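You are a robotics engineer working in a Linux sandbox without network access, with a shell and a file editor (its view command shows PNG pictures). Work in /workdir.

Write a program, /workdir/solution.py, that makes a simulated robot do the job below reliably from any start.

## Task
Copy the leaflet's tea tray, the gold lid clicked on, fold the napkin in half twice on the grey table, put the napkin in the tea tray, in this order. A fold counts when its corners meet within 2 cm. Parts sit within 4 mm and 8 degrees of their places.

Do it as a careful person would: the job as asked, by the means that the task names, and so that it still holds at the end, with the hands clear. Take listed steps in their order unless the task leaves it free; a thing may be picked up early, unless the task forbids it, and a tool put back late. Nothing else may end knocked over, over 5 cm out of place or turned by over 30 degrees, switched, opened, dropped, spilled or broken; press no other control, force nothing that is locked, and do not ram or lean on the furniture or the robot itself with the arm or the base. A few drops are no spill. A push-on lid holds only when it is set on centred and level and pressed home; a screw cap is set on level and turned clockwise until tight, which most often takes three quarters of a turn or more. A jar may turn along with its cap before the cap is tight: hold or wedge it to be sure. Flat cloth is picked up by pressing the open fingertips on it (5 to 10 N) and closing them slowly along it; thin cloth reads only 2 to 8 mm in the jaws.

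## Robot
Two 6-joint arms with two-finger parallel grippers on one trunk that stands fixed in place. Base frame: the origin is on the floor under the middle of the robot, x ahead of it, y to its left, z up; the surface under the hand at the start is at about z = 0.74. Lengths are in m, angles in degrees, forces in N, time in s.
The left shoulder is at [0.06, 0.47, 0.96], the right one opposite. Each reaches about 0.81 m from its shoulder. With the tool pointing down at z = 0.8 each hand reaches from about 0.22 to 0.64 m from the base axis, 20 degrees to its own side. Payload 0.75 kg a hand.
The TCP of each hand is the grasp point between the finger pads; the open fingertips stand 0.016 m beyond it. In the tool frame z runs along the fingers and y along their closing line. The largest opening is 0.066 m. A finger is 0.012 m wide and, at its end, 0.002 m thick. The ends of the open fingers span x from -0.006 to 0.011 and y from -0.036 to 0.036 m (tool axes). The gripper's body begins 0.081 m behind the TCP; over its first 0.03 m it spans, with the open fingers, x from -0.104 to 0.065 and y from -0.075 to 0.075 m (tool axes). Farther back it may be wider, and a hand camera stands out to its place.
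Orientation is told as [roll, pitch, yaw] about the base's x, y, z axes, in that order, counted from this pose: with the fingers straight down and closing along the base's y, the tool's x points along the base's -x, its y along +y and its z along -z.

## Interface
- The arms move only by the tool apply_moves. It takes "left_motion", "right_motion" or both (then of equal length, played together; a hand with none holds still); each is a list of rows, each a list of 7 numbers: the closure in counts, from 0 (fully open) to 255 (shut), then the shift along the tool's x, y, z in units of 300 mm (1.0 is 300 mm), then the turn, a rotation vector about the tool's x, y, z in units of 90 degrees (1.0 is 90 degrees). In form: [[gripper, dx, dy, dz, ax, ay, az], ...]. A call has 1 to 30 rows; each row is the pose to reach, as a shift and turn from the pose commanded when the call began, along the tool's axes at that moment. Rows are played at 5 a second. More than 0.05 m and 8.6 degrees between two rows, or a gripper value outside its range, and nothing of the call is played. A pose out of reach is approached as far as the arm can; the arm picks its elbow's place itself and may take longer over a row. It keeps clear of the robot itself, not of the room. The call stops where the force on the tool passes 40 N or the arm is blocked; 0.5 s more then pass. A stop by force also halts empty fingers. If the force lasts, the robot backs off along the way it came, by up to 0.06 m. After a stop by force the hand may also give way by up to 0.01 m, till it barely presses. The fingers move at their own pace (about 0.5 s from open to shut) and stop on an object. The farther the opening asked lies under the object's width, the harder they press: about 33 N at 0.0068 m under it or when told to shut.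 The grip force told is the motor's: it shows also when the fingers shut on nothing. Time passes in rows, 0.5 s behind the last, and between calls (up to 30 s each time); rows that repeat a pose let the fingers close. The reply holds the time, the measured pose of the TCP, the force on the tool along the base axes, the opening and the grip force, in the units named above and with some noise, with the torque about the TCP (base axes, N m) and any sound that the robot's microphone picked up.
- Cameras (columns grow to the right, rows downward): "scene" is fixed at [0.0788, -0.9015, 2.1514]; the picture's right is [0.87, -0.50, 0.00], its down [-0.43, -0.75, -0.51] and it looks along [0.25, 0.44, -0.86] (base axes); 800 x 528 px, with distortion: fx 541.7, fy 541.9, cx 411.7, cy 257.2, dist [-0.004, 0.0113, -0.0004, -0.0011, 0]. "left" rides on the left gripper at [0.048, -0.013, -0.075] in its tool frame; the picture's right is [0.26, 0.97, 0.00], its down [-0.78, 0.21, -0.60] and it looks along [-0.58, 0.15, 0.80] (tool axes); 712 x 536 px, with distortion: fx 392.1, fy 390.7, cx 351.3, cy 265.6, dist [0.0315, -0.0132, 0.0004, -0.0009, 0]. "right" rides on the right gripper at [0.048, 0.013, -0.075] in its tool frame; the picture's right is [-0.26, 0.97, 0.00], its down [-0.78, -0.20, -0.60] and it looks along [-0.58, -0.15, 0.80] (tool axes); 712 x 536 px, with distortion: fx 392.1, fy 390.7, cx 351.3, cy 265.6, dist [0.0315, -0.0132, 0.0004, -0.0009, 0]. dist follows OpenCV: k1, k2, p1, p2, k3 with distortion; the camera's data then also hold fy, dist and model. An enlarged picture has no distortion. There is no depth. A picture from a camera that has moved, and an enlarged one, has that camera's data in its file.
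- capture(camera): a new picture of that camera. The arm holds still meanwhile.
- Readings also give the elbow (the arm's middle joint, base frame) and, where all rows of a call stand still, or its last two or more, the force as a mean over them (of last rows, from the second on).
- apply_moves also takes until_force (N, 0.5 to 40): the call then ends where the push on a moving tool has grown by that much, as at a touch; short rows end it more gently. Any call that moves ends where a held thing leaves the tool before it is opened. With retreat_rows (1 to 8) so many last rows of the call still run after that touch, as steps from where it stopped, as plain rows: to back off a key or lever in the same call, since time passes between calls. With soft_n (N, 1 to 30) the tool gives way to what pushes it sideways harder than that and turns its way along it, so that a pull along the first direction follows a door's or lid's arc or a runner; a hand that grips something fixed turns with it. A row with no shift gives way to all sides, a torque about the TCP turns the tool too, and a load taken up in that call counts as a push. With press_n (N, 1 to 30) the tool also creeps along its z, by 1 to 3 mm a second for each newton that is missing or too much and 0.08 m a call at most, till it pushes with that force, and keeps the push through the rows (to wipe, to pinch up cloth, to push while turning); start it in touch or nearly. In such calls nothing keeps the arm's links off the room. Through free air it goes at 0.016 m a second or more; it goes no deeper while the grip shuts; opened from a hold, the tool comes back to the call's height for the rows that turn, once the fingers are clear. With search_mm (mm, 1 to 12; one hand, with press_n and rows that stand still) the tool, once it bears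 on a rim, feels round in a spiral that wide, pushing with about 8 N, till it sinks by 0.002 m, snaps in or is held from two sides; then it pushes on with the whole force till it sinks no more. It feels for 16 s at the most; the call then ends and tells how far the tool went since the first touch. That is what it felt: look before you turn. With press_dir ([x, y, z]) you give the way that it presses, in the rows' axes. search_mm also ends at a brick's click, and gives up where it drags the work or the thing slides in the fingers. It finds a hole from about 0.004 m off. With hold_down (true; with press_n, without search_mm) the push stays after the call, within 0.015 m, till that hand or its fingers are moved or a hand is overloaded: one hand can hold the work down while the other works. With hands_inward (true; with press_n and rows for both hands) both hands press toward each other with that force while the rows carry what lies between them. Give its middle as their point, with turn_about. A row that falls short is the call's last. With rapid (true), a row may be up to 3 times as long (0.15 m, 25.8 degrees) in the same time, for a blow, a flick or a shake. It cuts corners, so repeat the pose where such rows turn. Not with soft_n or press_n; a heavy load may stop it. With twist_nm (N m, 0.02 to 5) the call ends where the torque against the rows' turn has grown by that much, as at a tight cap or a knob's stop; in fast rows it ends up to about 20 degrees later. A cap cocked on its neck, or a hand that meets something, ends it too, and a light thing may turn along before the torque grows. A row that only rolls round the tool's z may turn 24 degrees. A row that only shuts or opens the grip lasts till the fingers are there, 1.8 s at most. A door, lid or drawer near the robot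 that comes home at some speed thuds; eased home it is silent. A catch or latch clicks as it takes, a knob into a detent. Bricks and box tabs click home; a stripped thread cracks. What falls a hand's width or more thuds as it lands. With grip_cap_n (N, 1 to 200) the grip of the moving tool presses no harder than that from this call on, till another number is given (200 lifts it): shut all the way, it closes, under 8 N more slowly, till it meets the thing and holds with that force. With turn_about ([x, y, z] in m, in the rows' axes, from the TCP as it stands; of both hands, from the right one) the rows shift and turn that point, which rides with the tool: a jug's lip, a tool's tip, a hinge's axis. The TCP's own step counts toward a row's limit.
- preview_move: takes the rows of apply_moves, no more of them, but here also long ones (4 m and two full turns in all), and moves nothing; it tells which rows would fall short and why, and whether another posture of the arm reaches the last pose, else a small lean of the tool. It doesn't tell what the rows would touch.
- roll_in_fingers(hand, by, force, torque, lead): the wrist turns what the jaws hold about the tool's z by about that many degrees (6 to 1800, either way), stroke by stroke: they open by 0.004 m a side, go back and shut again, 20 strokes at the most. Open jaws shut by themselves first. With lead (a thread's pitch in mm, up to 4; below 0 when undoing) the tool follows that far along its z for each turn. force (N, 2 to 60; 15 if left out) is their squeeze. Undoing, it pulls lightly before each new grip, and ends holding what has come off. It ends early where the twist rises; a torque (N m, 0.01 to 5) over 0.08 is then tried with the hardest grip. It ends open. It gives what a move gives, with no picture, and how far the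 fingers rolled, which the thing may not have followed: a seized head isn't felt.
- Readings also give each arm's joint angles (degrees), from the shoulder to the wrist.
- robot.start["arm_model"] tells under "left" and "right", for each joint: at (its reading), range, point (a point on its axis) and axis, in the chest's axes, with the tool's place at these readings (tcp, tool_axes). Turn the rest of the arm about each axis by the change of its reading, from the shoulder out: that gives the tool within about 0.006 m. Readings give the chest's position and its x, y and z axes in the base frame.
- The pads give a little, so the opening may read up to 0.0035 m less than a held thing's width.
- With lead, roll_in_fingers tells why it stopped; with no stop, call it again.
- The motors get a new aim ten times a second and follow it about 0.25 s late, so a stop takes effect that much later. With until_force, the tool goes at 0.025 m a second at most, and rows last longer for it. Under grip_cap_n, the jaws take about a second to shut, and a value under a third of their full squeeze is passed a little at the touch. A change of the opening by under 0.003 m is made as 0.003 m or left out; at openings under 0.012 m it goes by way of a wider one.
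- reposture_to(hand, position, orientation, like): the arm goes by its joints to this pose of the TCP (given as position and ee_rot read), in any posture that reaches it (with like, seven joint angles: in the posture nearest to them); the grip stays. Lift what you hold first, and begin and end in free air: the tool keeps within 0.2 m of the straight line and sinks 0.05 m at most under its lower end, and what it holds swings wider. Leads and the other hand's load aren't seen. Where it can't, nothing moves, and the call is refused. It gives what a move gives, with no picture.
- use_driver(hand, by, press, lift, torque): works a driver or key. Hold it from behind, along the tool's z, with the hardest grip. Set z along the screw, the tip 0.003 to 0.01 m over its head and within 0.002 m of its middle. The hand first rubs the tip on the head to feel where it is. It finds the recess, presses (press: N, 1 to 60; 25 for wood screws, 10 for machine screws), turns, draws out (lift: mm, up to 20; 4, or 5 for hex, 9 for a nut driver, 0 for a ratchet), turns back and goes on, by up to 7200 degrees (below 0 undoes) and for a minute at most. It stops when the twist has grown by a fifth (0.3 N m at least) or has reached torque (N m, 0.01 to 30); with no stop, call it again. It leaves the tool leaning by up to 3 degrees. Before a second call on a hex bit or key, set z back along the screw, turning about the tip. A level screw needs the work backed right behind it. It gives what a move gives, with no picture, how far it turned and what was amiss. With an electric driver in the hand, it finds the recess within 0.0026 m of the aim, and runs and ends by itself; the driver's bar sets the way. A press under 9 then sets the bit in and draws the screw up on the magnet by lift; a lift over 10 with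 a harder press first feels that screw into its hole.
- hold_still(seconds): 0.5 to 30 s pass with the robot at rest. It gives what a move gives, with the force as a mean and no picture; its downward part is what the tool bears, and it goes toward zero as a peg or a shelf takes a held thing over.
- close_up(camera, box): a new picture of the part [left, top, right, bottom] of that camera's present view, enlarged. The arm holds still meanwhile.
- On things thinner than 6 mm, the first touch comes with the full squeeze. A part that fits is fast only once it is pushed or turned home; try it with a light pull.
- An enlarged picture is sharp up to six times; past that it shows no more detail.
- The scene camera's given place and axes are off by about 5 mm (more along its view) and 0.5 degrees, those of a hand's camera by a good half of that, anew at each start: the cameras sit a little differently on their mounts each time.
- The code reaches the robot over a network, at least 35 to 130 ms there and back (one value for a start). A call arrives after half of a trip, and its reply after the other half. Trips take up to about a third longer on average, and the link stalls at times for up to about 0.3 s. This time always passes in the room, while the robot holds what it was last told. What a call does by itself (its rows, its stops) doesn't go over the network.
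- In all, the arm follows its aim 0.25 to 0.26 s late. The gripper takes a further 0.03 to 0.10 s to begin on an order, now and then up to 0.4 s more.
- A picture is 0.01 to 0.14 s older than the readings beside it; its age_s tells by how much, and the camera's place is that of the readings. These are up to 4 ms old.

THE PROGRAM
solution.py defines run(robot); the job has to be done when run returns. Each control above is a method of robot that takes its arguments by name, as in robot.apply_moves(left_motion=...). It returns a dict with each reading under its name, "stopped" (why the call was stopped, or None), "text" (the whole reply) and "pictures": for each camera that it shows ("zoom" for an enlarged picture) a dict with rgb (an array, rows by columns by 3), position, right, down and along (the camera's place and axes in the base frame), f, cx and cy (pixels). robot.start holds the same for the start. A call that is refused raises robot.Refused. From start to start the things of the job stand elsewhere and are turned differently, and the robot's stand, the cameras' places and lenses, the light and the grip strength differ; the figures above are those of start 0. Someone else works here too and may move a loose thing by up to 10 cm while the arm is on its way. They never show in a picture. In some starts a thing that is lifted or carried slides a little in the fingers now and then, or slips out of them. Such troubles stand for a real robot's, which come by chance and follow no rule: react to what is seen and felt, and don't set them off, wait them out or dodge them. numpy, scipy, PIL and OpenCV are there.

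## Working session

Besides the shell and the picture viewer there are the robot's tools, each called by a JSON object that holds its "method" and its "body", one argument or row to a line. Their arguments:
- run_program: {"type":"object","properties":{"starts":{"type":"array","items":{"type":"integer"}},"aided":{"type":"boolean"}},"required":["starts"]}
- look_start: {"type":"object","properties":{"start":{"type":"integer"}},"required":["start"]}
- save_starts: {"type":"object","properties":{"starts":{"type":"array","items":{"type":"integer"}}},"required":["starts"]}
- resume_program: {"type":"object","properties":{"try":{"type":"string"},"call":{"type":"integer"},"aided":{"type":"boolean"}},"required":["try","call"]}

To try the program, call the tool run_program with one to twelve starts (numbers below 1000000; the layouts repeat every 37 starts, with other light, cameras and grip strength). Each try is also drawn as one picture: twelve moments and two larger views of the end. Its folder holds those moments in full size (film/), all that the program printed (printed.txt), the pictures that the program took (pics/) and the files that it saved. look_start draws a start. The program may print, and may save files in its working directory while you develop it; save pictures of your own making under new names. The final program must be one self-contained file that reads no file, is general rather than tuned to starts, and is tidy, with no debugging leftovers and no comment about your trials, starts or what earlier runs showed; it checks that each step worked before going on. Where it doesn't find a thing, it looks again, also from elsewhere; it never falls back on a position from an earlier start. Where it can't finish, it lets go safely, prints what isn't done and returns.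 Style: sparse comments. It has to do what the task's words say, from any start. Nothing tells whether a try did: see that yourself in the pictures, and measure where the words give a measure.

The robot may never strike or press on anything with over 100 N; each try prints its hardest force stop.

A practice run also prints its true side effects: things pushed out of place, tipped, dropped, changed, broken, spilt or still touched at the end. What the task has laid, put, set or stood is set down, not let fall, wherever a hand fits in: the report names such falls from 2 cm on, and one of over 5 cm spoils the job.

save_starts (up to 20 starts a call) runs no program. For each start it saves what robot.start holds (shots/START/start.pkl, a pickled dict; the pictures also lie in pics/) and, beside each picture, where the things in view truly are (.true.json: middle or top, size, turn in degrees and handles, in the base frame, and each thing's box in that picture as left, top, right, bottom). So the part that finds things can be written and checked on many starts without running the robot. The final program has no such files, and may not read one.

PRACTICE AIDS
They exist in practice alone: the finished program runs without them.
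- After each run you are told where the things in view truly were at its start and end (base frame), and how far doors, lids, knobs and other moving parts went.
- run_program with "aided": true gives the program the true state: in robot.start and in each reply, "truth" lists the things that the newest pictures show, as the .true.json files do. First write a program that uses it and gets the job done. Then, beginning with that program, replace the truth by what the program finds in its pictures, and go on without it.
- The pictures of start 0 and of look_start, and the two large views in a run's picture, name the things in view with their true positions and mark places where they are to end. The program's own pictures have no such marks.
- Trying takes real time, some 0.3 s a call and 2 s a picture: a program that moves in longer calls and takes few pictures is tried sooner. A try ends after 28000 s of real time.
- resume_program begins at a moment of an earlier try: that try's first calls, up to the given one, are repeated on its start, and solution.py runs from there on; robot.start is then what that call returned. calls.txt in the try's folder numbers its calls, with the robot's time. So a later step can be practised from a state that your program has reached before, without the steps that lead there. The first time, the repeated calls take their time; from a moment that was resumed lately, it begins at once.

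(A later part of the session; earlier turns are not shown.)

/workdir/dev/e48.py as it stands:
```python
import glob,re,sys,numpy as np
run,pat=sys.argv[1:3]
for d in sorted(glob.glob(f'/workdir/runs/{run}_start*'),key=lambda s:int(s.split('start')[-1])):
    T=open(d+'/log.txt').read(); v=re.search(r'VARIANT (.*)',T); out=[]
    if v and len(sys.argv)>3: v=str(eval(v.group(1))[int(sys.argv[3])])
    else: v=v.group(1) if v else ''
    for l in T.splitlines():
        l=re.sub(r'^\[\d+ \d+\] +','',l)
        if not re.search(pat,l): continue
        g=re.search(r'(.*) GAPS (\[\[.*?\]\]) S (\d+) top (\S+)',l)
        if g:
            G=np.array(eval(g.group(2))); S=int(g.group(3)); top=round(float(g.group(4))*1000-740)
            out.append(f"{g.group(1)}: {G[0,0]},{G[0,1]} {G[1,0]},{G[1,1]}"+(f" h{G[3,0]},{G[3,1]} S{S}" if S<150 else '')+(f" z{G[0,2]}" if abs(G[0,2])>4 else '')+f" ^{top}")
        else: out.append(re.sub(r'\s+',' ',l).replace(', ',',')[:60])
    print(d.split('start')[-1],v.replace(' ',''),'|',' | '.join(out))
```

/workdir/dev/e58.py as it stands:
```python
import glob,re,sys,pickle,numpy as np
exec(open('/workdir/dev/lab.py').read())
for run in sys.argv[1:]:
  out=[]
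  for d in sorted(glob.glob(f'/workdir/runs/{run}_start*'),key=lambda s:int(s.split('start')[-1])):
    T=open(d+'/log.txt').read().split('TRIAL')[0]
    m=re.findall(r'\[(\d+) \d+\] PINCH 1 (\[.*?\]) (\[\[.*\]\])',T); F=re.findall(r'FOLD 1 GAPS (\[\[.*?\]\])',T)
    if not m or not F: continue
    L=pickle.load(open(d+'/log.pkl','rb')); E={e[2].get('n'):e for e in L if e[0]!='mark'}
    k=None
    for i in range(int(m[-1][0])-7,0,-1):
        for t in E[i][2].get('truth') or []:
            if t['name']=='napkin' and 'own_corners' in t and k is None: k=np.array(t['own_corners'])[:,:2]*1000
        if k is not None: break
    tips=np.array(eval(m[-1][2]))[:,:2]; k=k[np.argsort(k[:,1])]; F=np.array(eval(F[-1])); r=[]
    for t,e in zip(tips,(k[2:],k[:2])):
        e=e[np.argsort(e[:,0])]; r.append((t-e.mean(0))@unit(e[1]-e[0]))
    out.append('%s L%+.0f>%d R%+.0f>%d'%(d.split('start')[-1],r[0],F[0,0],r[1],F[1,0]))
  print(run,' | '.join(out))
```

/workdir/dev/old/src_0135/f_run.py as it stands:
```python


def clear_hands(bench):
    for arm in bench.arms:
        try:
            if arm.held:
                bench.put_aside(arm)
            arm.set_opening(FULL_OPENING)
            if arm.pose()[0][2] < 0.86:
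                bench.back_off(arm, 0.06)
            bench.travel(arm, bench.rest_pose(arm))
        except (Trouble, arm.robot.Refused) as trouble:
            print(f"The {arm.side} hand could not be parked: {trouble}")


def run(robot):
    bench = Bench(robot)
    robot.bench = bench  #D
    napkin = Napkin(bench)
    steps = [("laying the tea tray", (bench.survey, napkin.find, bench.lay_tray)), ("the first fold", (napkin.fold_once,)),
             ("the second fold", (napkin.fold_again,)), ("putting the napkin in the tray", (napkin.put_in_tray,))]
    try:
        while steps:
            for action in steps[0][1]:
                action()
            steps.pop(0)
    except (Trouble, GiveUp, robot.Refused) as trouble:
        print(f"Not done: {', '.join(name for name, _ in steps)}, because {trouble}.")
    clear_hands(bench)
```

{"method": "run_program", "body": {
  "starts": [12,49,86,123,160,197,234,271,308,345,382,419],
  "aided": true
}}

```text
start 12: the program ran to its end; ended at 211 s after 106 calls; force stops 0; side effects: none; picture: runs/056_start12/film.png
truly, at the start (base frame, m): small tea cup middle [0.302, 0.528, 0.767], turned -171.0 degrees; small tea cup middle [0.642, 0.343, 0.767], turned 64.0 degrees; honey pot middle [0.728, 0.306, 0.777], turned -121.0 degrees; honey pot lid middle [0.284, 0.393, 0.754], turned 155.0 degrees; tea caddy middle [0.428, 0.483, 0.773], turned 168.0 degrees; tea strainer middle [0.464, 0.576, 0.754], turned -94.0 degrees; caddy lid middle [0.5, 0.399, 0.748], turned -68.0 degrees; napkin middle [0.458, 0.088, 0.74], its own corners [[0.283, 0.267, 0.741], [0.283, -0.077, 0.741], [0.624, -0.084, 0.741], [0.625, 0.26, 0.741]], 100% lying open; grey table top [0.585, 0.06, 0.74], turned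 -90.0 degrees; tea tray top [0.396, -0.285, 0.746], turned -90.0 degrees; tea tray middle [0.44, -0.285, 0.749], turned -90.0 degrees
truly, at the end (base frame, m): small tea cup middle [0.302, 0.528, 0.767], turned -171.0 degrees; small tea cup middle [0.642, 0.343, 0.767], turned 64.0 degrees; honey pot middle [0.728, 0.306, 0.777], turned -121.0 degrees; honey pot lid middle [0.284, 0.393, 0.754], turned 155.0 degrees; tea caddy middle [0.428, 0.483, 0.773], turned 168.0 degrees; tea strainer middle [0.464, 0.576, 0.754], turned -94.0 degrees; caddy lid middle [0.5, 0.399, 0.748], turned -68.0 degrees; napkin middle [0.404, -0.302, 0.751], its own corners [[0.34, -0.204, 0.748], [0.326, -0.227, 0.747], [0.339, -0.195, 0.747], [0.348, -0.213, 0.748]], 29% lying open; grey table top [0.585, 0.06, 0.74], turned -90.0 degrees; tea tray top [0.396, -0.285, 0.746], turned -90.0 degrees; tea tray middle [0.44, -0.285, 0.749], turned -90.0 degrees; tea tray leaflet middle [0.783, -0.22, 0.873], turned -79.0 degrees

start 49: the program ran to its end; ended at 345 s after 186 calls; force stops 0; side effects: none; picture: runs/056_start49/film.png
truly, at the start (base frame, m): small tea cup middle [0.302, 0.528, 0.767], turned -171.0 degrees; small tea cup middle [0.642, 0.343, 0.767], turned 64.0 degrees; honey pot middle [0.728, 0.306, 0.777], turned -121.0 degrees; honey pot lid middle [0.284, 0.393, 0.754], turned 155.0 degrees; tea caddy middle [0.428, 0.483, 0.773], turned 168.0 degrees; tea strainer middle [0.464, 0.576, 0.754], turned -94.0 degrees; caddy lid middle [0.5, 0.399, 0.748], turned -68.0 degrees; napkin middle [0.458, 0.088, 0.74], its own corners [[0.283, 0.267, 0.741], [0.283, -0.077, 0.741], [0.624, -0.084, 0.741], [0.625, 0.26, 0.741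]], 100% lying open; grey table top [0.585, 0.06, 0.74], turned -90.0 degrees; tea tray top [0.396, -0.285, 0.746], turned -90.0 degrees; tea tray middle [0.44, -0.285, 0.749], turned -90.0 degrees
truly, at the end (base frame, m): small tea cup middle [0.302, 0.528, 0.767], turned -171.0 degrees; small tea cup middle [0.642, 0.343, 0.767], turned 64.0 degrees; honey pot middle [0.728, 0.306, 0.777], turned -121.0 degrees; tea caddy middle [0.428, 0.483, 0.773], turned 168.0 degrees; tea strainer middle [0.464, 0.576, 0.754], turned -94.0 degrees; caddy lid middle [0.5, 0.399, 0.748], turned -68.0 degrees; napkin middle [0.426, 0.073, 0.748], its own corners [[0.328, 0.161, 0.741], [0.305, 0.103, 0.741], [0.448, 0.171, 0.741], [0.428, 0.192, 0.741]], 33% lying open; grey table top [0.585, 0.06, 0.74], turned -90.0 degrees; tea tray top [0.396, -0.285, 0.746], turned -90.0 degrees; tea tray middle [0.44, -0.285, 0.749], turned -90.0 degrees; tea tray leaflet middle [0.783, -0.22, 0.873], turned -79.0 degrees
the napkin was not caught
the fingers did not catch both layers
the fingers did not catch both layers
Traceback (most recent call last):
  File "solution.py", line 1870, in run
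    try: main(rec)
         ~~~~^^^^^
  File "solution.py", line 1914, in main
    N.fold_once(); N.fold_again(); LOG('TRIAL',V['under']); N.put_in_tray()
                   ~~~~~~~~~~~~^^
  File "solution.py", line 1692, in fold_again
    self.see_square()
    ~~~~~~~~~~~~~~~^^
  File "solution.py", line 1701, in see_square
    raise GiveUp("the second fold went wrong")
<run_path>.GiveUp: the second fold went wrong

start 86: the program ran to its end; ended at 220 s after 110 calls; force stops 0; side effects: none; picture: runs/056_start86/film.png
truly, at the start (base frame, m): small tea cup middle [0.302, 0.528, 0.767], turned -171.0 degrees; small tea cup middle [0.642, 0.343, 0.767], turned 64.0 degrees; honey pot middle [0.728, 0.306, 0.777], turned -121.0 degrees; honey pot lid middle [0.284, 0.393, 0.754], turned 155.0 degrees; tea caddy middle [0.428, 0.484, 0.773], turned 168.0 degrees; tea strainer middle [0.464, 0.576, 0.754], turned -94.0 degrees; caddy lid middle [0.5, 0.4, 0.748], turned -68.0 degrees; napkin middle [0.458, 0.088, 0.74], its own corners [[0.283, 0.267, 0.741], [0.283, -0.076, 0.741], [0.624, -0.083, 0.741], [0.624, 0.26, 0.741]], 100% lying open; grey table top [0.585, 0.06, 0.74], turned -90.0 degrees; tea tray top [0.397, -0.285, 0.746], turned -90.0 degrees; tea tray middle [0.44, -0.285, 0.749], turned -90.0 degrees
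truly, at the end (base frame, m): small tea cup middle [0.302, 0.528, 0.767], turned -171.0 degrees; small tea cup middle [0.642, 0.343, 0.767], turned 64.0 degrees; honey pot middle [0.728, 0.306, 0.777], turned -121.0 degrees; honey pot lid middle [0.284, 0.393, 0.754], turned 155.0 degrees; tea caddy middle [0.428, 0.484, 0.773], turned 168.0 degrees; tea strainer middle [0.464, 0.576, 0.754], turned -94.0 degrees; caddy lid middle [0.5, 0.4, 0.748], turned -68.0 degrees; napkin middle [0.398, -0.298, 0.75], its own corners [[0.316, -0.214, 0.749], [0.32, -0.216, 0.747], [0.33, -0.203, 0.747], [0.329, -0.213, 0.749]], 28% lying open; grey table top [0.585, 0.06, 0.74], turned -90.0 degrees; tea tray top [0.397, -0.285, 0.746], turned -90.0 degrees; tea tray middle [0.44, -0.285, 0.749], turned -90.0 degrees; tea tray leaflet middle [0.783, -0.22, 0.873], turned -79.0 degrees

start 123: the program ran to its end; ended at 209 s after 108 calls; force stops 0; side effects: none; picture: runs/056_start123/film.png
truly, at the start (base frame, m): small tea cup middle [0.302, 0.528, 0.767], turned -171.0 degrees; small tea cup middle [0.642, 0.343, 0.767], turned 64.0 degrees; honey pot middle [0.728, 0.306, 0.777], turned -121.0 degrees; honey pot lid middle [0.284, 0.393, 0.754], turned 155.0 degrees; tea caddy middle [0.428, 0.483, 0.773], turned 168.0 degrees; tea strainer middle [0.464, 0.576, 0.754], turned -94.0 degrees; caddy lid middle [0.5, 0.399, 0.748], turned -68.0 degrees; napkin middle [0.458, 0.088, 0.74], its own corners [[0.283, 0.267, 0.741], [0.283, -0.077, 0.741], [0.624, -0.084, 0.741], [0.625, 0.26, 0.741]], 100% lying open; grey table top [0.585, 0.06, 0.74], turned -90.0 degrees; tea tray top [0.396, -0.285, 0.746], turned -90.0 degrees;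 tea tray middle [0.44, -0.285, 0.749], turned -90.0 degrees
truly, at the end (base frame, m): small tea cup middle [0.302, 0.528, 0.767], turned -171.0 degrees; small tea cup middle [0.642, 0.343, 0.767], turned 64.0 degrees; honey pot middle [0.728, 0.306, 0.777], turned -121.0 degrees; honey pot lid middle [0.284, 0.393, 0.754], turned 155.0 degrees; tea caddy middle [0.428, 0.483, 0.773], turned 168.0 degrees; tea strainer middle [0.464, 0.576, 0.754], turned -94.0 degrees; caddy lid middle [0.5, 0.399, 0.748], turned -68.0 degrees; napkin middle [0.397, -0.306, 0.75], its own corners [[0.313, -0.217, 0.748], [0.328, -0.224, 0.747], [0.326, -0.217, 0.747], [0.329, -0.214, 0.748]], 27% lying open; grey table top [0.585, 0.06, 0.74], turned -90.0 degrees; tea tray top [0.396, -0.285, 0.746], turned -90.0 degrees; tea tray middle [0.44, -0.285, 0.749], turned -90.0 degrees; tea tray leaflet middle [0.783, -0.22, 0.873], turned -79.0 degrees

start 160: the program ran to its end; ended at 230 s after 109 calls; force stops 0; side effects: none; picture: runs/056_start160/film.png
truly, at the start (base frame, m): small tea cup middle [0.302, 0.528, 0.767], turned -171.0 degrees; small tea cup middle [0.642, 0.343, 0.767], turned 64.0 degrees; honey pot middle [0.728, 0.306, 0.777], turned -121.0 degrees; honey pot lid middle [0.284, 0.393, 0.754], turned 155.0 degrees; tea caddy middle [0.428, 0.484, 0.773], turned 168.0 degrees; tea strainer middle [0.464, 0.576, 0.754], turned -94.0 degrees; caddy lid middle [0.5, 0.4, 0.748], turned -68.0 degrees; napkin middle [0.458, 0.088, 0.74], its own corners [[0.283, 0.267, 0.741], [0.283, -0.076, 0.741], [0.624, -0.083, 0.741], [0.624, 0.26, 0.741]], 100% lying open; grey table top [0.585, 0.06, 0.74], turned -90.0 degrees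; tea tray top [0.397, -0.285, 0.746], turned -90.0 degrees; tea tray middle [0.44, -0.285, 0.749], turned -90.0 degrees
truly, at the end (base frame, m): small tea cup middle [0.302, 0.528, 0.767], turned -171.0 degrees; small tea cup middle [0.642, 0.343, 0.767], turned 64.0 degrees; honey pot middle [0.728, 0.306, 0.777], turned -121.0 degrees; honey pot lid middle [0.284, 0.393, 0.754], turned 155.0 degrees; tea caddy middle [0.428, 0.484, 0.773], turned 168.0 degrees; tea strainer middle [0.464, 0.576, 0.754], turned -94.0 degrees; caddy lid middle [0.5, 0.4, 0.748], turned -68.0 degrees; napkin middle [0.407, -0.295, 0.75], its own corners [[0.324, -0.234, 0.749], [0.366, -0.195, 0.747], [0.313, -0.2, 0.747], [0.323, -0.216, 0.748]], 30% lying open; grey table top [0.585, 0.06, 0.74], turned -90.0 degrees; tea tray top [0.397, -0.285, 0.746], turned -90.0 degrees; tea tray middle [0.44, -0.285, 0.749], turned -90.0 degrees; tea tray leaflet middle [0.783, -0.22, 0.873], turned -79.0 degrees

start 197: the program ran to its end; ended at 208 s after 108 calls; force stops 0; side effects: none; picture: runs/056_start197/film.png
truly, at the start (base frame, m): small tea cup middle [0.302, 0.528, 0.767], turned -171.0 degrees; small tea cup middle [0.642, 0.343, 0.767], turned 64.0 degrees; honey pot middle [0.728, 0.306, 0.777], turned -121.0 degrees; honey pot lid middle [0.284, 0.393, 0.754], turned 155.0 degrees; tea caddy middle [0.428, 0.484, 0.773], turned 168.0 degrees; tea strainer middle [0.464, 0.576, 0.754], turned -94.0 degrees; caddy lid middle [0.5, 0.4, 0.748], turned -68.0 degrees; napkin middle [0.458, 0.088, 0.74], its own corners [[0.283, 0.267, 0.741], [0.283, -0.076, 0.741], [0.624, -0.083, 0.741], [0.624, 0.26, 0.741]], 100% lying open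; grey table top [0.585, 0.06, 0.74], turned -90.0 degrees; tea tray top [0.397, -0.285, 0.746], turned -90.0 degrees; tea tray middle [0.44, -0.285, 0.749], turned -90.0 degrees
truly, at the end (base frame, m): small tea cup middle [0.302, 0.528, 0.767], turned -171.0 degrees; small tea cup middle [0.642, 0.343, 0.767], turned 64.0 degrees; honey pot middle [0.728, 0.306, 0.777], turned -121.0 degrees; honey pot lid middle [0.284, 0.393, 0.754], turned 155.0 degrees; tea caddy middle [0.428, 0.484, 0.773], turned 168.0 degrees; tea strainer middle [0.464, 0.576, 0.754], turned -94.0 degrees; caddy lid middle [0.5, 0.4, 0.748], turned -68.0 degrees; napkin middle [0.402, -0.299, 0.75], its own corners [[0.324, -0.214, 0.749], [0.332, -0.215, 0.747], [0.327, -0.198, 0.747], [0.338, -0.216, 0.749]], 28% lying open; grey table top [0.585, 0.06, 0.74], turned -90.0 degrees; tea tray top [0.397, -0.285, 0.746], turned -90.0 degrees; tea tray middle [0.44, -0.285, 0.749], turned -90.0 degrees; tea tray leaflet middle [0.783, -0.22, 0.873], turned -79.0 degrees

start 234: the program ran to its end; ended at 202 s after 104 calls; force stops 0; side effects: none; picture: runs/056_start234/film.png
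truly, at the start (base frame, m): small tea cup middle [0.302, 0.528, 0.767], turned -171.0 degrees; small tea cup middle [0.642, 0.343, 0.767], turned 64.0 degrees; honey pot middle [0.728, 0.306, 0.777], turned -121.0 degrees; honey pot lid middle [0.284, 0.393, 0.754], turned 155.0 degrees; tea caddy middle [0.428, 0.483, 0.773], turned 168.0 degrees; tea strainer middle [0.464, 0.576, 0.754], turned -94.0 degrees; caddy lid middle [0.5, 0.399, 0.748], turned -68.0 degrees; napkin middle [0.458, 0.088, 0.74], its own corners [[0.283, 0.267, 0.741], [0.283, -0.077, 0.741], [0.624, -0.084, 0.741], [0.625, 0.26, 0.741]], 100% lying open; grey table top [0.585, 0.06, 0.74], turned -90.0 degrees; tea tray top [0.396, -0.285, 0.746], turned -90.0 degrees; tea tray middle [0.44, -0.285, 0.749], turned -90.0 degrees
truly, at the end (base frame, m): small tea cup middle [0.302, 0.528, 0.767], turned -171.0 degrees; small tea cup middle [0.642, 0.343, 0.767], turned 64.0 degrees; honey pot middle [0.728, 0.306, 0.777], turned -121.0 degrees; honey pot lid middle [0.284, 0.393, 0.754], turned 155.0 degrees; tea caddy middle [0.428, 0.483, 0.773], turned 168.0 degrees; caddy lid middle [0.5, 0.399, 0.748], turned -68.0 degrees; napkin middle [0.41, -0.297, 0.75], its own corners [[0.347, -0.196, 0.748], [0.343, -0.241, 0.746], [0.336, -0.206, 0.747], [0.321, -0.204, 0.747]], 30% lying open; grey table top [0.585, 0.06, 0.74], turned -90.0 degrees; tea tray top [0.396, -0.285, 0.746], turned -90.0 degrees; tea tray middle [0.44, -0.285, 0.749], turned -90.0 degrees; tea tray leaflet middle [0.783, -0.22, 0.873], turned -79.0 degrees

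start 271: the program ran to its end; ended at 245 s after 128 calls; force stops 0; side effects: none; picture: runs/056_start271/film.png
truly, at the start (base frame, m): small tea cup middle [0.302, 0.528, 0.767], turned -171.0 degrees; small tea cup middle [0.642, 0.343, 0.767], turned 64.0 degrees; honey pot middle [0.728, 0.306, 0.777], turned -121.0 degrees; honey pot lid middle [0.284, 0.393, 0.754], turned 155.0 degrees; tea caddy middle [0.428, 0.483, 0.773], turned 168.0 degrees; tea strainer middle [0.464, 0.576, 0.754], turned -94.0 degrees; caddy lid middle [0.5, 0.399, 0.748], turned -68.0 degrees; napkin middle [0.458, 0.088, 0.74], its own corners [[0.283, 0.267, 0.741], [0.283, -0.077, 0.741], [0.624, -0.084, 0.741], [0.625, 0.26, 0.741]], 100% lying open; grey table top [0.585, 0.06, 0.74], turned -90.0 degrees; tea tray top [0.396, -0.285, 0.746], turned -90.0 degrees; tea tray middle [0.44, -0.285, 0.749], turned -90.0 degrees
truly, at the end (base frame, m): small tea cup middle [0.302, 0.528, 0.767], turned -171.0 degrees; small tea cup middle [0.642, 0.343, 0.767], turned 64.0 degrees; honey pot middle [0.728, 0.306, 0.777], turned -121.0 degrees; honey pot lid middle [0.284, 0.393, 0.754], turned 155.0 degrees; tea caddy middle [0.428, 0.483, 0.773], turned 168.0 degrees; tea strainer middle [0.464, 0.576, 0.754], turned -94.0 degrees; caddy lid middle [0.5, 0.399, 0.748], turned -68.0 degrees; napkin middle [0.395, -0.29, 0.751], its own corners [[0.325, -0.206, 0.748], [0.353, -0.205, 0.747], [0.302, -0.204, 0.747], [0.307, -0.205, 0.748]], 29% lying open; grey table top [0.585, 0.06, 0.74], turned -90.0 degrees; tea tray top [0.396, -0.285, 0.746], turned -90.0 degrees; tea tray middle [0.44, -0.285, 0.749], turned -90.0 degrees; tea tray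 leaflet middle [0.783, -0.22, 0.873], turned -79.0 degrees

start 308: the program ran to its end; ended at 214 s after 108 calls; force stops 0; side effects: none; picture: runs/056_start308/film.png
truly, at the start (base frame, m): small tea cup middle [0.302, 0.528, 0.767], turned -171.0 degrees; small tea cup middle [0.642, 0.343, 0.767], turned 64.0 degrees; honey pot middle [0.728, 0.306, 0.777], turned -121.0 degrees; tea caddy middle [0.428, 0.483, 0.773], turned 168.0 degrees; tea strainer middle [0.464, 0.576, 0.754], turned -94.0 degrees; caddy lid middle [0.5, 0.399, 0.748], turned -68.0 degrees; napkin middle [0.458, 0.088, 0.74], its own corners [[0.283, 0.267, 0.741], [0.283, -0.077, 0.741], [0.624, -0.084, 0.741], [0.625, 0.26, 0.741]], 100% lying open; grey table top [0.585, 0.06, 0.74], turned -90.0 degrees; tea tray top [0.396, -0.285, 0.746], turned -90.0 degrees
truly, at the end (base frame, m): small tea cup middle [0.302, 0.528, 0.767], turned -171.0 degrees; small tea cup middle [0.642, 0.343, 0.767], turned 64.0 degrees; honey pot middle [0.728, 0.306, 0.777], turned -121.0 degrees; honey pot lid middle [0.284, 0.393, 0.754], turned 155.0 degrees; tea caddy middle [0.428, 0.483, 0.773], turned 168.0 degrees; tea strainer middle [0.464, 0.576, 0.754], turned -94.0 degrees; caddy lid middle [0.5, 0.399, 0.748], turned -68.0 degrees; napkin middle [0.404, -0.304, 0.752], its own corners [[0.361, -0.208, 0.747], [0.339, -0.236, 0.746], [0.315, -0.206, 0.747], [0.324, -0.218, 0.748]], 30% lying open; grey table top [0.585, 0.06, 0.74], turned -90.0 degrees; tea tray top [0.396, -0.285, 0.746], turned -90.0 degrees; tea tray middle [0.44, -0.285, 0.749], turned -90.0 degrees; tea tray leaflet middle [0.783, -0.22, 0.873], turned -79.0 degrees

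start 345: the program ran to its end; ended at 192 s after 93 calls; force stops 0; side effects: none; picture: runs/056_start345/film.png
truly, at the start (base frame, m): small tea cup middle [0.302, 0.528, 0.767], turned -171.0 degrees; small tea cup middle [0.642, 0.343, 0.767], turned 64.0 degrees; honey pot middle [0.728, 0.306, 0.777], turned -121.0 degrees; honey pot lid middle [0.284, 0.393, 0.754], turned 155.0 degrees; tea caddy middle [0.428, 0.483, 0.773], turned 168.0 degrees; tea strainer middle [0.464, 0.576, 0.754], turned -94.0 degrees; caddy lid middle [0.5, 0.399, 0.748], turned -68.0 degrees; napkin middle [0.458, 0.088, 0.74], its own corners [[0.283, 0.267, 0.741], [0.283, -0.077, 0.741], [0.624, -0.084, 0.741], [0.625, 0.26, 0.741]], 100% lying open; grey table top [0.585, 0.06, 0.74], turned -90.0 degrees; tea tray top [0.396, -0.285, 0.746], turned -90.0 degrees
truly, at the end (base frame, m): small tea cup middle [0.642, 0.343, 0.767], turned 64.0 degrees; honey pot middle [0.728, 0.306, 0.777], turned -121.0 degrees; honey pot lid middle [0.284, 0.393, 0.754], turned 155.0 degrees; napkin middle [0.426, 0.068, 0.75], its own corners [[0.291, 0.134, 0.741], [0.313, 0.133, 0.741], [0.43, 0.09, 0.741], [0.507, 0.176, 0.759]], 31% lying open; grey table top [0.585, 0.06, 0.74], turned -90.0 degrees; tea tray top [0.396, -0.285, 0.746], turned -90.0 degrees; tea tray middle [0.44, -0.285, 0.749], turned -90.0 degrees; tea tray leaflet middle [0.783, -0.22, 0.873], turned -79.0 degrees
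Traceback (most recent call last):
  File "solution.py", line 1870, in run
    try: main(rec)
         ~~~~^^^^^
  File "solution.py", line 1914, in main
    N.fold_once(); N.fold_again(); LOG('TRIAL',V['under']); N.put_in_tray()
                   ~~~~~~~~~~~~^^
  File "solution.py", line 1692, in fold_again
    self.see_square()
    ~~~~~~~~~~~~~~~^^
  File "solution.py", line 1701, in see_square
    raise GiveUp("the second fold went wrong")
<run_path>.GiveUp: the second fold went wrong

start 382: the program ran to its end; ended at 171 s after 88 calls; force stops 0; side effects: none; picture: runs/056_start382/film.png
truly, at the start (base frame, m): small tea cup middle [0.302, 0.528, 0.767], turned -171.0 degrees; small tea cup middle [0.642, 0.343, 0.767], turned 64.0 degrees; honey pot middle [0.728, 0.306, 0.777], turned -121.0 degrees; honey pot lid middle [0.284, 0.393, 0.754], turned 155.0 degrees; tea caddy middle [0.428, 0.483, 0.773], turned 168.0 degrees; tea strainer middle [0.464, 0.576, 0.754], turned -94.0 degrees; caddy lid middle [0.5, 0.399, 0.748], turned -68.0 degrees; napkin middle [0.458, 0.088, 0.74], its own corners [[0.283, 0.267, 0.741], [0.283, -0.077, 0.741], [0.624, -0.084, 0.741], [0.625, 0.26, 0.741]], 100% lying open; grey table top [0.585, 0.06, 0.74], turned -90.0 degrees; tea tray top [0.396, -0.285, 0.746], turned -90.0 degrees; tea tray middle [0.44, -0.285, 0.749], turned -90.0 degrees
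truly, at the end (base frame, m): small tea cup middle [0.302, 0.528, 0.767], turned -171.0 degrees; small tea cup middle [0.642, 0.343, 0.767], turned 64.0 degrees; honey pot middle [0.728, 0.306, 0.777], turned -121.0 degrees; honey pot lid middle [0.284, 0.393, 0.754], turned 155.0 degrees; tea caddy middle [0.428, 0.483, 0.773], turned 168.0 degrees; tea strainer middle [0.464, 0.576, 0.754], turned -94.0 degrees; caddy lid middle [0.5, 0.399, 0.748], turned -68.0 degrees; napkin middle [0.42, 0.059, 0.748], its own corners [[0.295, 0.13, 0.741], [0.325, 0.129, 0.741], [0.373, 0.152, 0.744], [0.528, 0.168, 0.741]], 34% lying open; grey table top [0.585, 0.06, 0.74], turned -90.0 degrees; tea tray top [0.396, -0.285, 0.746], turned -90.0 degrees; tea tray middle [0.44, -0.285, 0.749], turned -90.0 degrees; tea tray leaflet middle [0.783, -0.22, 0.873], turned -79.0 degrees
Traceback (most recent call last):
  File "solution.py", line 1870, in run
    try: main(rec)
         ~~~~^^^^^
  File "solution.py", line 1914, in main
    N.fold_once(); N.fold_again(); LOG('TRIAL',V['under']); N.put_in_tray()
                   ~~~~~~~~~~~~^^
  File "solution.py", line 1692, in fold_again
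    self.see_square()
    ~~~~~~~~~~~~~~~^^
  File "solution.py", line 1701, in see_square
    raise GiveUp("the second fold went wrong")
<run_path>.GiveUp: the second fold went wrong

start 419: the program ran to its end; ended at 252 s after 131 calls; force stops 0; side effects: none; picture: runs/056_start419/film.png
truly, at the start (base frame, m): small tea cup middle [0.302, 0.528, 0.767], turned -171.0 degrees; small tea cup middle [0.642, 0.343, 0.767], turned 64.0 degrees; honey pot middle [0.728, 0.306, 0.777], turned -121.0 degrees; honey pot lid middle [0.284, 0.393, 0.754], turned 155.0 degrees; tea caddy middle [0.428, 0.483, 0.773], turned 168.0 degrees; tea strainer middle [0.464, 0.576, 0.754], turned -94.0 degrees; caddy lid middle [0.5, 0.399, 0.748], turned -68.0 degrees; napkin middle [0.458, 0.088, 0.74], its own corners [[0.283, 0.267, 0.741], [0.283, -0.077, 0.741], [0.624, -0.084, 0.741], [0.625, 0.26, 0.741]], 100% lying open; grey table top [0.585, 0.06, 0.74], turned -90.0 degrees; tea tray top [0.396, -0.285, 0.746], turned -90.0 degrees; tea tray middle [0.44, -0.285, 0.749], turned -90.0 degrees
truly, at the end (base frame, m): small tea cup middle [0.302, 0.528, 0.767], turned -171.0 degrees; small tea cup middle [0.642, 0.343, 0.767], turned 64.0 degrees; honey pot middle [0.728, 0.306, 0.777], turned -121.0 degrees; honey pot lid middle [0.284, 0.393, 0.754], turned 155.0 degrees; tea caddy middle [0.428, 0.483, 0.773], turned 168.0 degrees; tea strainer middle [0.464, 0.576, 0.754], turned -94.0 degrees; caddy lid middle [0.5, 0.399, 0.748], turned -68.0 degrees; napkin middle [0.404, -0.302, 0.752], its own corners [[0.346, -0.221, 0.749], [0.322, -0.216, 0.747], [0.331, -0.214, 0.748], [0.381, -0.197, 0.747]], 27% lying open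; grey table top [0.585, 0.06, 0.74], turned -90.0 degrees; tea tray top [0.396, -0.285, 0.746], turned -90.0 degrees; tea tray middle [0.44, -0.285, 0.749], turned -90.0 degrees; tea tray leaflet middle [0.783, -0.22, 0.873], turned -79.0 degrees
the fingers did not catch both layers
```

```bash
cd /workdir; python dev/e58.py 056; python dev/e48.py 056 "FOLD|2 pinched|3 before|IN TRAY|PINCH 3|under|HELD|STOP|Trace" | cut -c1-330; python dev/e57.py 056 | head -14
```

```text
056 12 L-8>4 R+3>5 | 49 L-5>5 R-4>5 | 86 L-8>4 R+0>3 | 123 L-11>5 R+3>4 | 160 L-7>-6 R-8>-26 | 197 L-12>2 R+3>4 | 234 L-15>-33 R+3>6 | 271 L-13>-14 R-13>-28 | 308 L-17>-32 R+2>4 | 345 L+6>72 R+3>3 | 382 L+7>77 R+6>3 | 419 L+10>71 R+2>2
12 (-5,0) | FOLD 1: 4,-8 5,-7 ^14 | 2 pinched: 5,-8 3,-2 ^24 | FOLD 2: 8,-9 10,35 h-15,2 S45 ^35 | under 1.8 [ 1.7 -0.4 0.6] [-2.7,-2.3,1.5] | PINCH 3 0.0043 [-2.9 12.3 5. ] [-0.9,1.4,6.9] | HELD 0.0023 | 3 before: 9,-8 11,34 h-14,12 S35 ^63 | IN TRAY: 8,-9 13,32 h-9,18 S34 ^31
49 (-5,-8) | FOLD 1: 6,-14 7,-12 ^14 | 2 pinched: 3,-16 5,-8 ^25 | call 64 STOPPED stopped in row 4 (right hand): the held thin | FOLD 1: 5,-16 6,-5 ^23 | call 93 STOPPED stopped in row 8 (left hand): the held thing | 2 pinched: 3,-13 3,-1 ^33 | FOLD 1: 6,-18 4,-1 ^27 | 2 pinched: 4,-24 5,-7 ^34 | FOLD 1: 5,-23 5,-6 ^28 | 2 pinc
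86 (-8,0) | FOLD 1: 4,-8 3,-7 ^15 | 2 pinched: 6,-5 1,0 ^25 | FOLD 2: 14,0 11,17 h-2,-1 S22 ^30 | under 1.8 [ 0.8 -1.7 0.6] [-2.3,-3.8,1.1] | PINCH 3 0.0095 [-1.8 12.8 4.9] [1.7,3.5,4.8] | HELD 0.0095 | 3 before: 13,0 11,16 h-1,4 S19 ^55 | IN TRAY: 13,1 10,13 h1,10 S17 ^34
123 (-8,0) | FOLD 1: 5,-8 4,-7 ^14 | call 63 STOPPED stopped in row 7 (left hand): the held thing | 2 pinched: 2,-3 2,-1 ^33 | FOLD 2: 15,2 -1,12 h-3,-4 S19 ^30 | under 1.5 [ 1.6 -0.5 0.9] [-2.8,-2.1,0.9] | PINCH 3 0.0062 [-1. 15.2 3.5] [-0.3,2.3,6.1] | HELD 0.0024 | 3 before: 14,3 -1,11 h-3,-3 S16 ^62 | IN TRAY: 16,3 -2,7 h-3,-
160 (-8,-12) | FOLD 1: -6,9 -26,10 ^16 | 2 pinched: -10,4 -34,15 ^39 | FOLD 2: -8,7 -70,10 h-19,-4 S70 ^29 | under 1.3 [ 1.9 -0.7 1. ] [-2.6,-3.6,2.2] | PINCH 3 0.0058 [-0.5 11.2 3.4] [0.5,3.4,4.8] | HELD 0.0025 | 3 before: -1,18 -71,7 h-15,7 S71 ^55 | IN TRAY: -1,18 -53,-5 h-10,16 S57 ^32
197 (-11,0) | FOLD 1: 2,-10 4,-8 ^15 | call 64 STOPPED stopped in row 9 (left hand): the held thing | 2 pinched: 3,-9 3,-2 ^26 | FOLD 2: 11,-4 -7,18 h-17,2 S20 ^36 | under 1.9 [ 2.2 -0.9 1.1] [-2.8,-3.0,1.3] | PINCH 3 0.0047 [-1.3 15.2 4.5] [-0.7,1.3,7.7] | HELD 0.0025 | 3 before: 13,0 -7,17 h-14,12 S18 ^61 | IN TRAY: 14,-2 -5,1
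234 (-11,0) | FOLD 1: -33,-25 6,-25 ^16 | 2 pinched: -33,-8 0,-29 ^28 | FOLD 2: -41,-14 -23,44 h14,-2 S60 ^39 | under 2.0 [ 1.6 -1.2 0.4] [-2.6,-3.4,3.1] | PINCH 3 0.0029 [-0.8 14.4 8.8] [0.2,3.4,8.6] | HELD 0.0024 | 3 before: -34,-9 -19,40 h14,-2 S53 ^60 | IN TRAY: -26,-8 -7,35 h15,-2 S45 ^39
271 (-11,-15) | FOLD 1: -14,-2 -28,1 ^16 | call 65 STOPPED stopped in row 7 (left hand): the held thing | 2 pinched: -17,2 -31,1 ^37 | FOLD 2: -25,-8 -62,9 h-2,2 S62 ^28 | under 1.7 [ 1.1 -1.1 0.4] [-3.3,-3.7,1.9] | PINCH 3 0.0036 [-0. 17.1 7. ] [-0.8,2.4,8.5] | HELD 0.0025 | 3 before: -20,-1 -62,-1 h-3,1 S62 ^69 | IN TRAY: -19,
308 (-14,0) | FOLD 1: -32,-23 4,-25 ^16 | 2 pinched: -36,-20 -2,-24 ^54 | FOLD 2: -40,-13 -32,29 h-10,1 S51 ^31 | under 1.5 [0.4 0.3 0.3] [-2.9,-3.2,2.2] | PINCH 3 0.0047 [-1.3 12. 3.8] [0.9,2.6,5.5] | HELD 0.0025 | 3 before: -36,-10 -31,27 h-10,9 S46 ^63 | IN TRAY: -37,-10 -24,30 h-9,12 S46 ^41
345 (6,0) | FOLD 1: 72,-16 3,10 ^18 | call 69 STOPPED stopped in row 8 (left hand): the held thing | 2 pinched: 73,-11 4,3 ^20 | FOLD 2: 216,42 117,-43 z18 ^50 | Traceback (most recent call last): |  N.fold_once(); N.fold_again(); LOG('TRIAL',V['under']); N.p
382 (9,5) | FOLD 1: 77,-19 3,11 ^18 | 2 pinched: 79,-1 4,6 ^23 | FOLD 2: 233,38 48,23 ^31 | Traceback (most recent call last): |  N.fold_once(); N.fold_again(); LOG('TRIAL',V['under']); N.p
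419 (12,0) | FOLD 1: 67,-15 4,9 ^17 | 2 pinched: 68,-6 2,7 ^34 | FOLD 1: 71,-3 2,8 ^24 | 2 pinched: 68,-4 5,2 ^31 | FOLD 2: 26,15 10,7 h-56,-29 S75 ^39 | under 1.6 [ 1.7 -1. 0.4] [-2.3,-3.4,1.3] | PINCH 3 0.0038 [-0.3 18.2 7.8] [1.5,4.2,8.1] | HELD 0.0029 | 3 before: 34,28 11,8 h-50,-20 S67 ^57 | IN TRAY: 35,24 9,2 h-50,-17 S61 
056_12     348     7     5   147     2     4   -20     3    20     4     5     8    -9    10    35   -15     2
056_86     349     6     7   144     2     7   -16     2    24     4     3    14     0    11    17    -2    -1
056_123    351     5     8   147     4     4   -16    -4    25     5     4    15     2    -1    12    -3    -4
056_197    352     8     5   146     3     4   -18     4    20     2     4    11    -4    -7    18   -17     2
056_234    358     7    -6   151    -6     0   -28     1    25   -33     6   -41   -14   -23    44    14    -2
056_308    360     9    -4   148    -7     6   -20     7    22   -32     4   -40   -13   -32    29   -10     1
056_419    332    19     4   133    -2     4   -10    -2    24    71     2    26    15    10     7   -56   -29
           len    ly    ry    lx    rx    Ex    Ey    Wx    Wy    m0    m1    ax    ay    bx    by    hx    hy
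mean     350.0   8.8   2.9 145.1  -0.7   4.0 -18.4   1.6  22.8   3.0   4.0  -1.0  -3.3  -4.6  23.1 -12.7  -4.4
sd         8.4   4.4   5.0   5.4   4.2   2.1   5.1   3.5   2.1  32.0   1.2  25.5   9.4  15.9  12.3  20.1  10.2
ax       -0.79  0.25  0.93 -0.67  0.84  0.33  0.84 -0.53 -0.17  0.82 -0.66  1.00  0.82  0.91 -0.78 -0.58 -0.43
ay       -0.90  0.64  0.62 -0.92  0.42  0.32  0.90 -0.68  0.26  0.94 -0.85  0.82  1.00  0.69 -0.89 -0.76 -0.83
bx       -0.78  0.18  0.83 -0.57  0.76  0.28  0.65 -0.50 -0.16  0.74 -0.50  0.91  0.69  1.00 -0.53 -0.45 -0.37
by        0.66 -0.41 -0.71  0.76 -0.52 -0.54 -0.95  0.48 -0.16 -0.75  0.89 -0.78 -0.89 -0.53  1.00  0.63  0.56
```

```bash
cd /workdir; wc -l src/*; cat dev/mk.sh; cat dev/t_all.py; cat dev/t_c.py; cat src/f_run.py
```

```text
  119 src/a_kin.py
  384 src/b_see.py
  249 src/c_arm.py
  555 src/d_job.py
  501 src/e_cloth.py
   29 src/f_run.py
 1837 total
#!/bin/bash
cd /workdir; (cat src/[a-e]_*.py; sed 's/^def run(robot)/def whole(robot)/' src/f_run.py; cat dev/rec.py dev/util2.py dev/$1.py) > solution.py; python -c "import ast;ast.parse(open('solution.py').read())"
def main(robot):
    k=which(robot)
    V.update(dl=(.006,.010)[k%2],pre=(0,0,22)[k%3],push=(.014,.009)[k//2%2]); V.update([dict(stand=.05,gap=.014,back=.008),dict(stand=.04,gap=.02,back=.02)][k//4%2])
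    LOG('VARIANT',[V[n] for n in('dl','pre','push','stand')]); LOG('DL',V['dl']*1000)
    ROBOT[0]=robot; whole(robot)
def main(robot):
    k=variant(robot)
    O=[(-5,0),(-5,-8),(-8,0),(-8,0),(-8,-12),(-11,0),(-11,0),(-11,-15),(-14,0),(6,0),(9,5),(12,0)][k]
    V.update(dl=.007,pre=0,under=(.006,.010)[k%2],oleft=O[0]/1000,oright=O[1]/1000); LOG('VARIANT',O); LOG('DL',V['dl']*1000)
    b=prepare(robot); N=Napkin(b)
    N.fold_once(); N.fold_again(); LOG('TRIAL',V['under']); N.put_in_tray()


def clear_hands(bench):
    for arm in bench.arms:
        try:
            if arm.held:
                bench.put_back(arm)
            arm.set_opening(FULL_OPENING)
            if arm.pose()[0][2] < 0.86:
                bench.back_off(arm, 0.06)
            bench.travel(arm, bench.rest_pose(arm))
        except (Trouble, arm.robot.Refused) as trouble:
            print(f"The {arm.side} hand could not be parked: {trouble}")


def run(robot):
    bench = Bench(robot)
    robot.bench = bench  #D
    napkin = Napkin(bench)
    steps = [("laying the tea tray", (bench.survey, napkin.find, bench.lay_tray)), ("the first fold", (napkin.fold_once,)),
             ("the second fold", (napkin.fold_again,)), ("putting the napkin in the tray", (napkin.put_in_tray,))]
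    try:
        while steps:
            for action in steps[0][1]:
                action()
            steps.pop(0)
    except (Trouble, GiveUp, robot.Refused) as trouble:
        print(f"Not done: {', '.join(name for name, _ in steps)}, because {trouble}.")
    clear_hands(bench)
```

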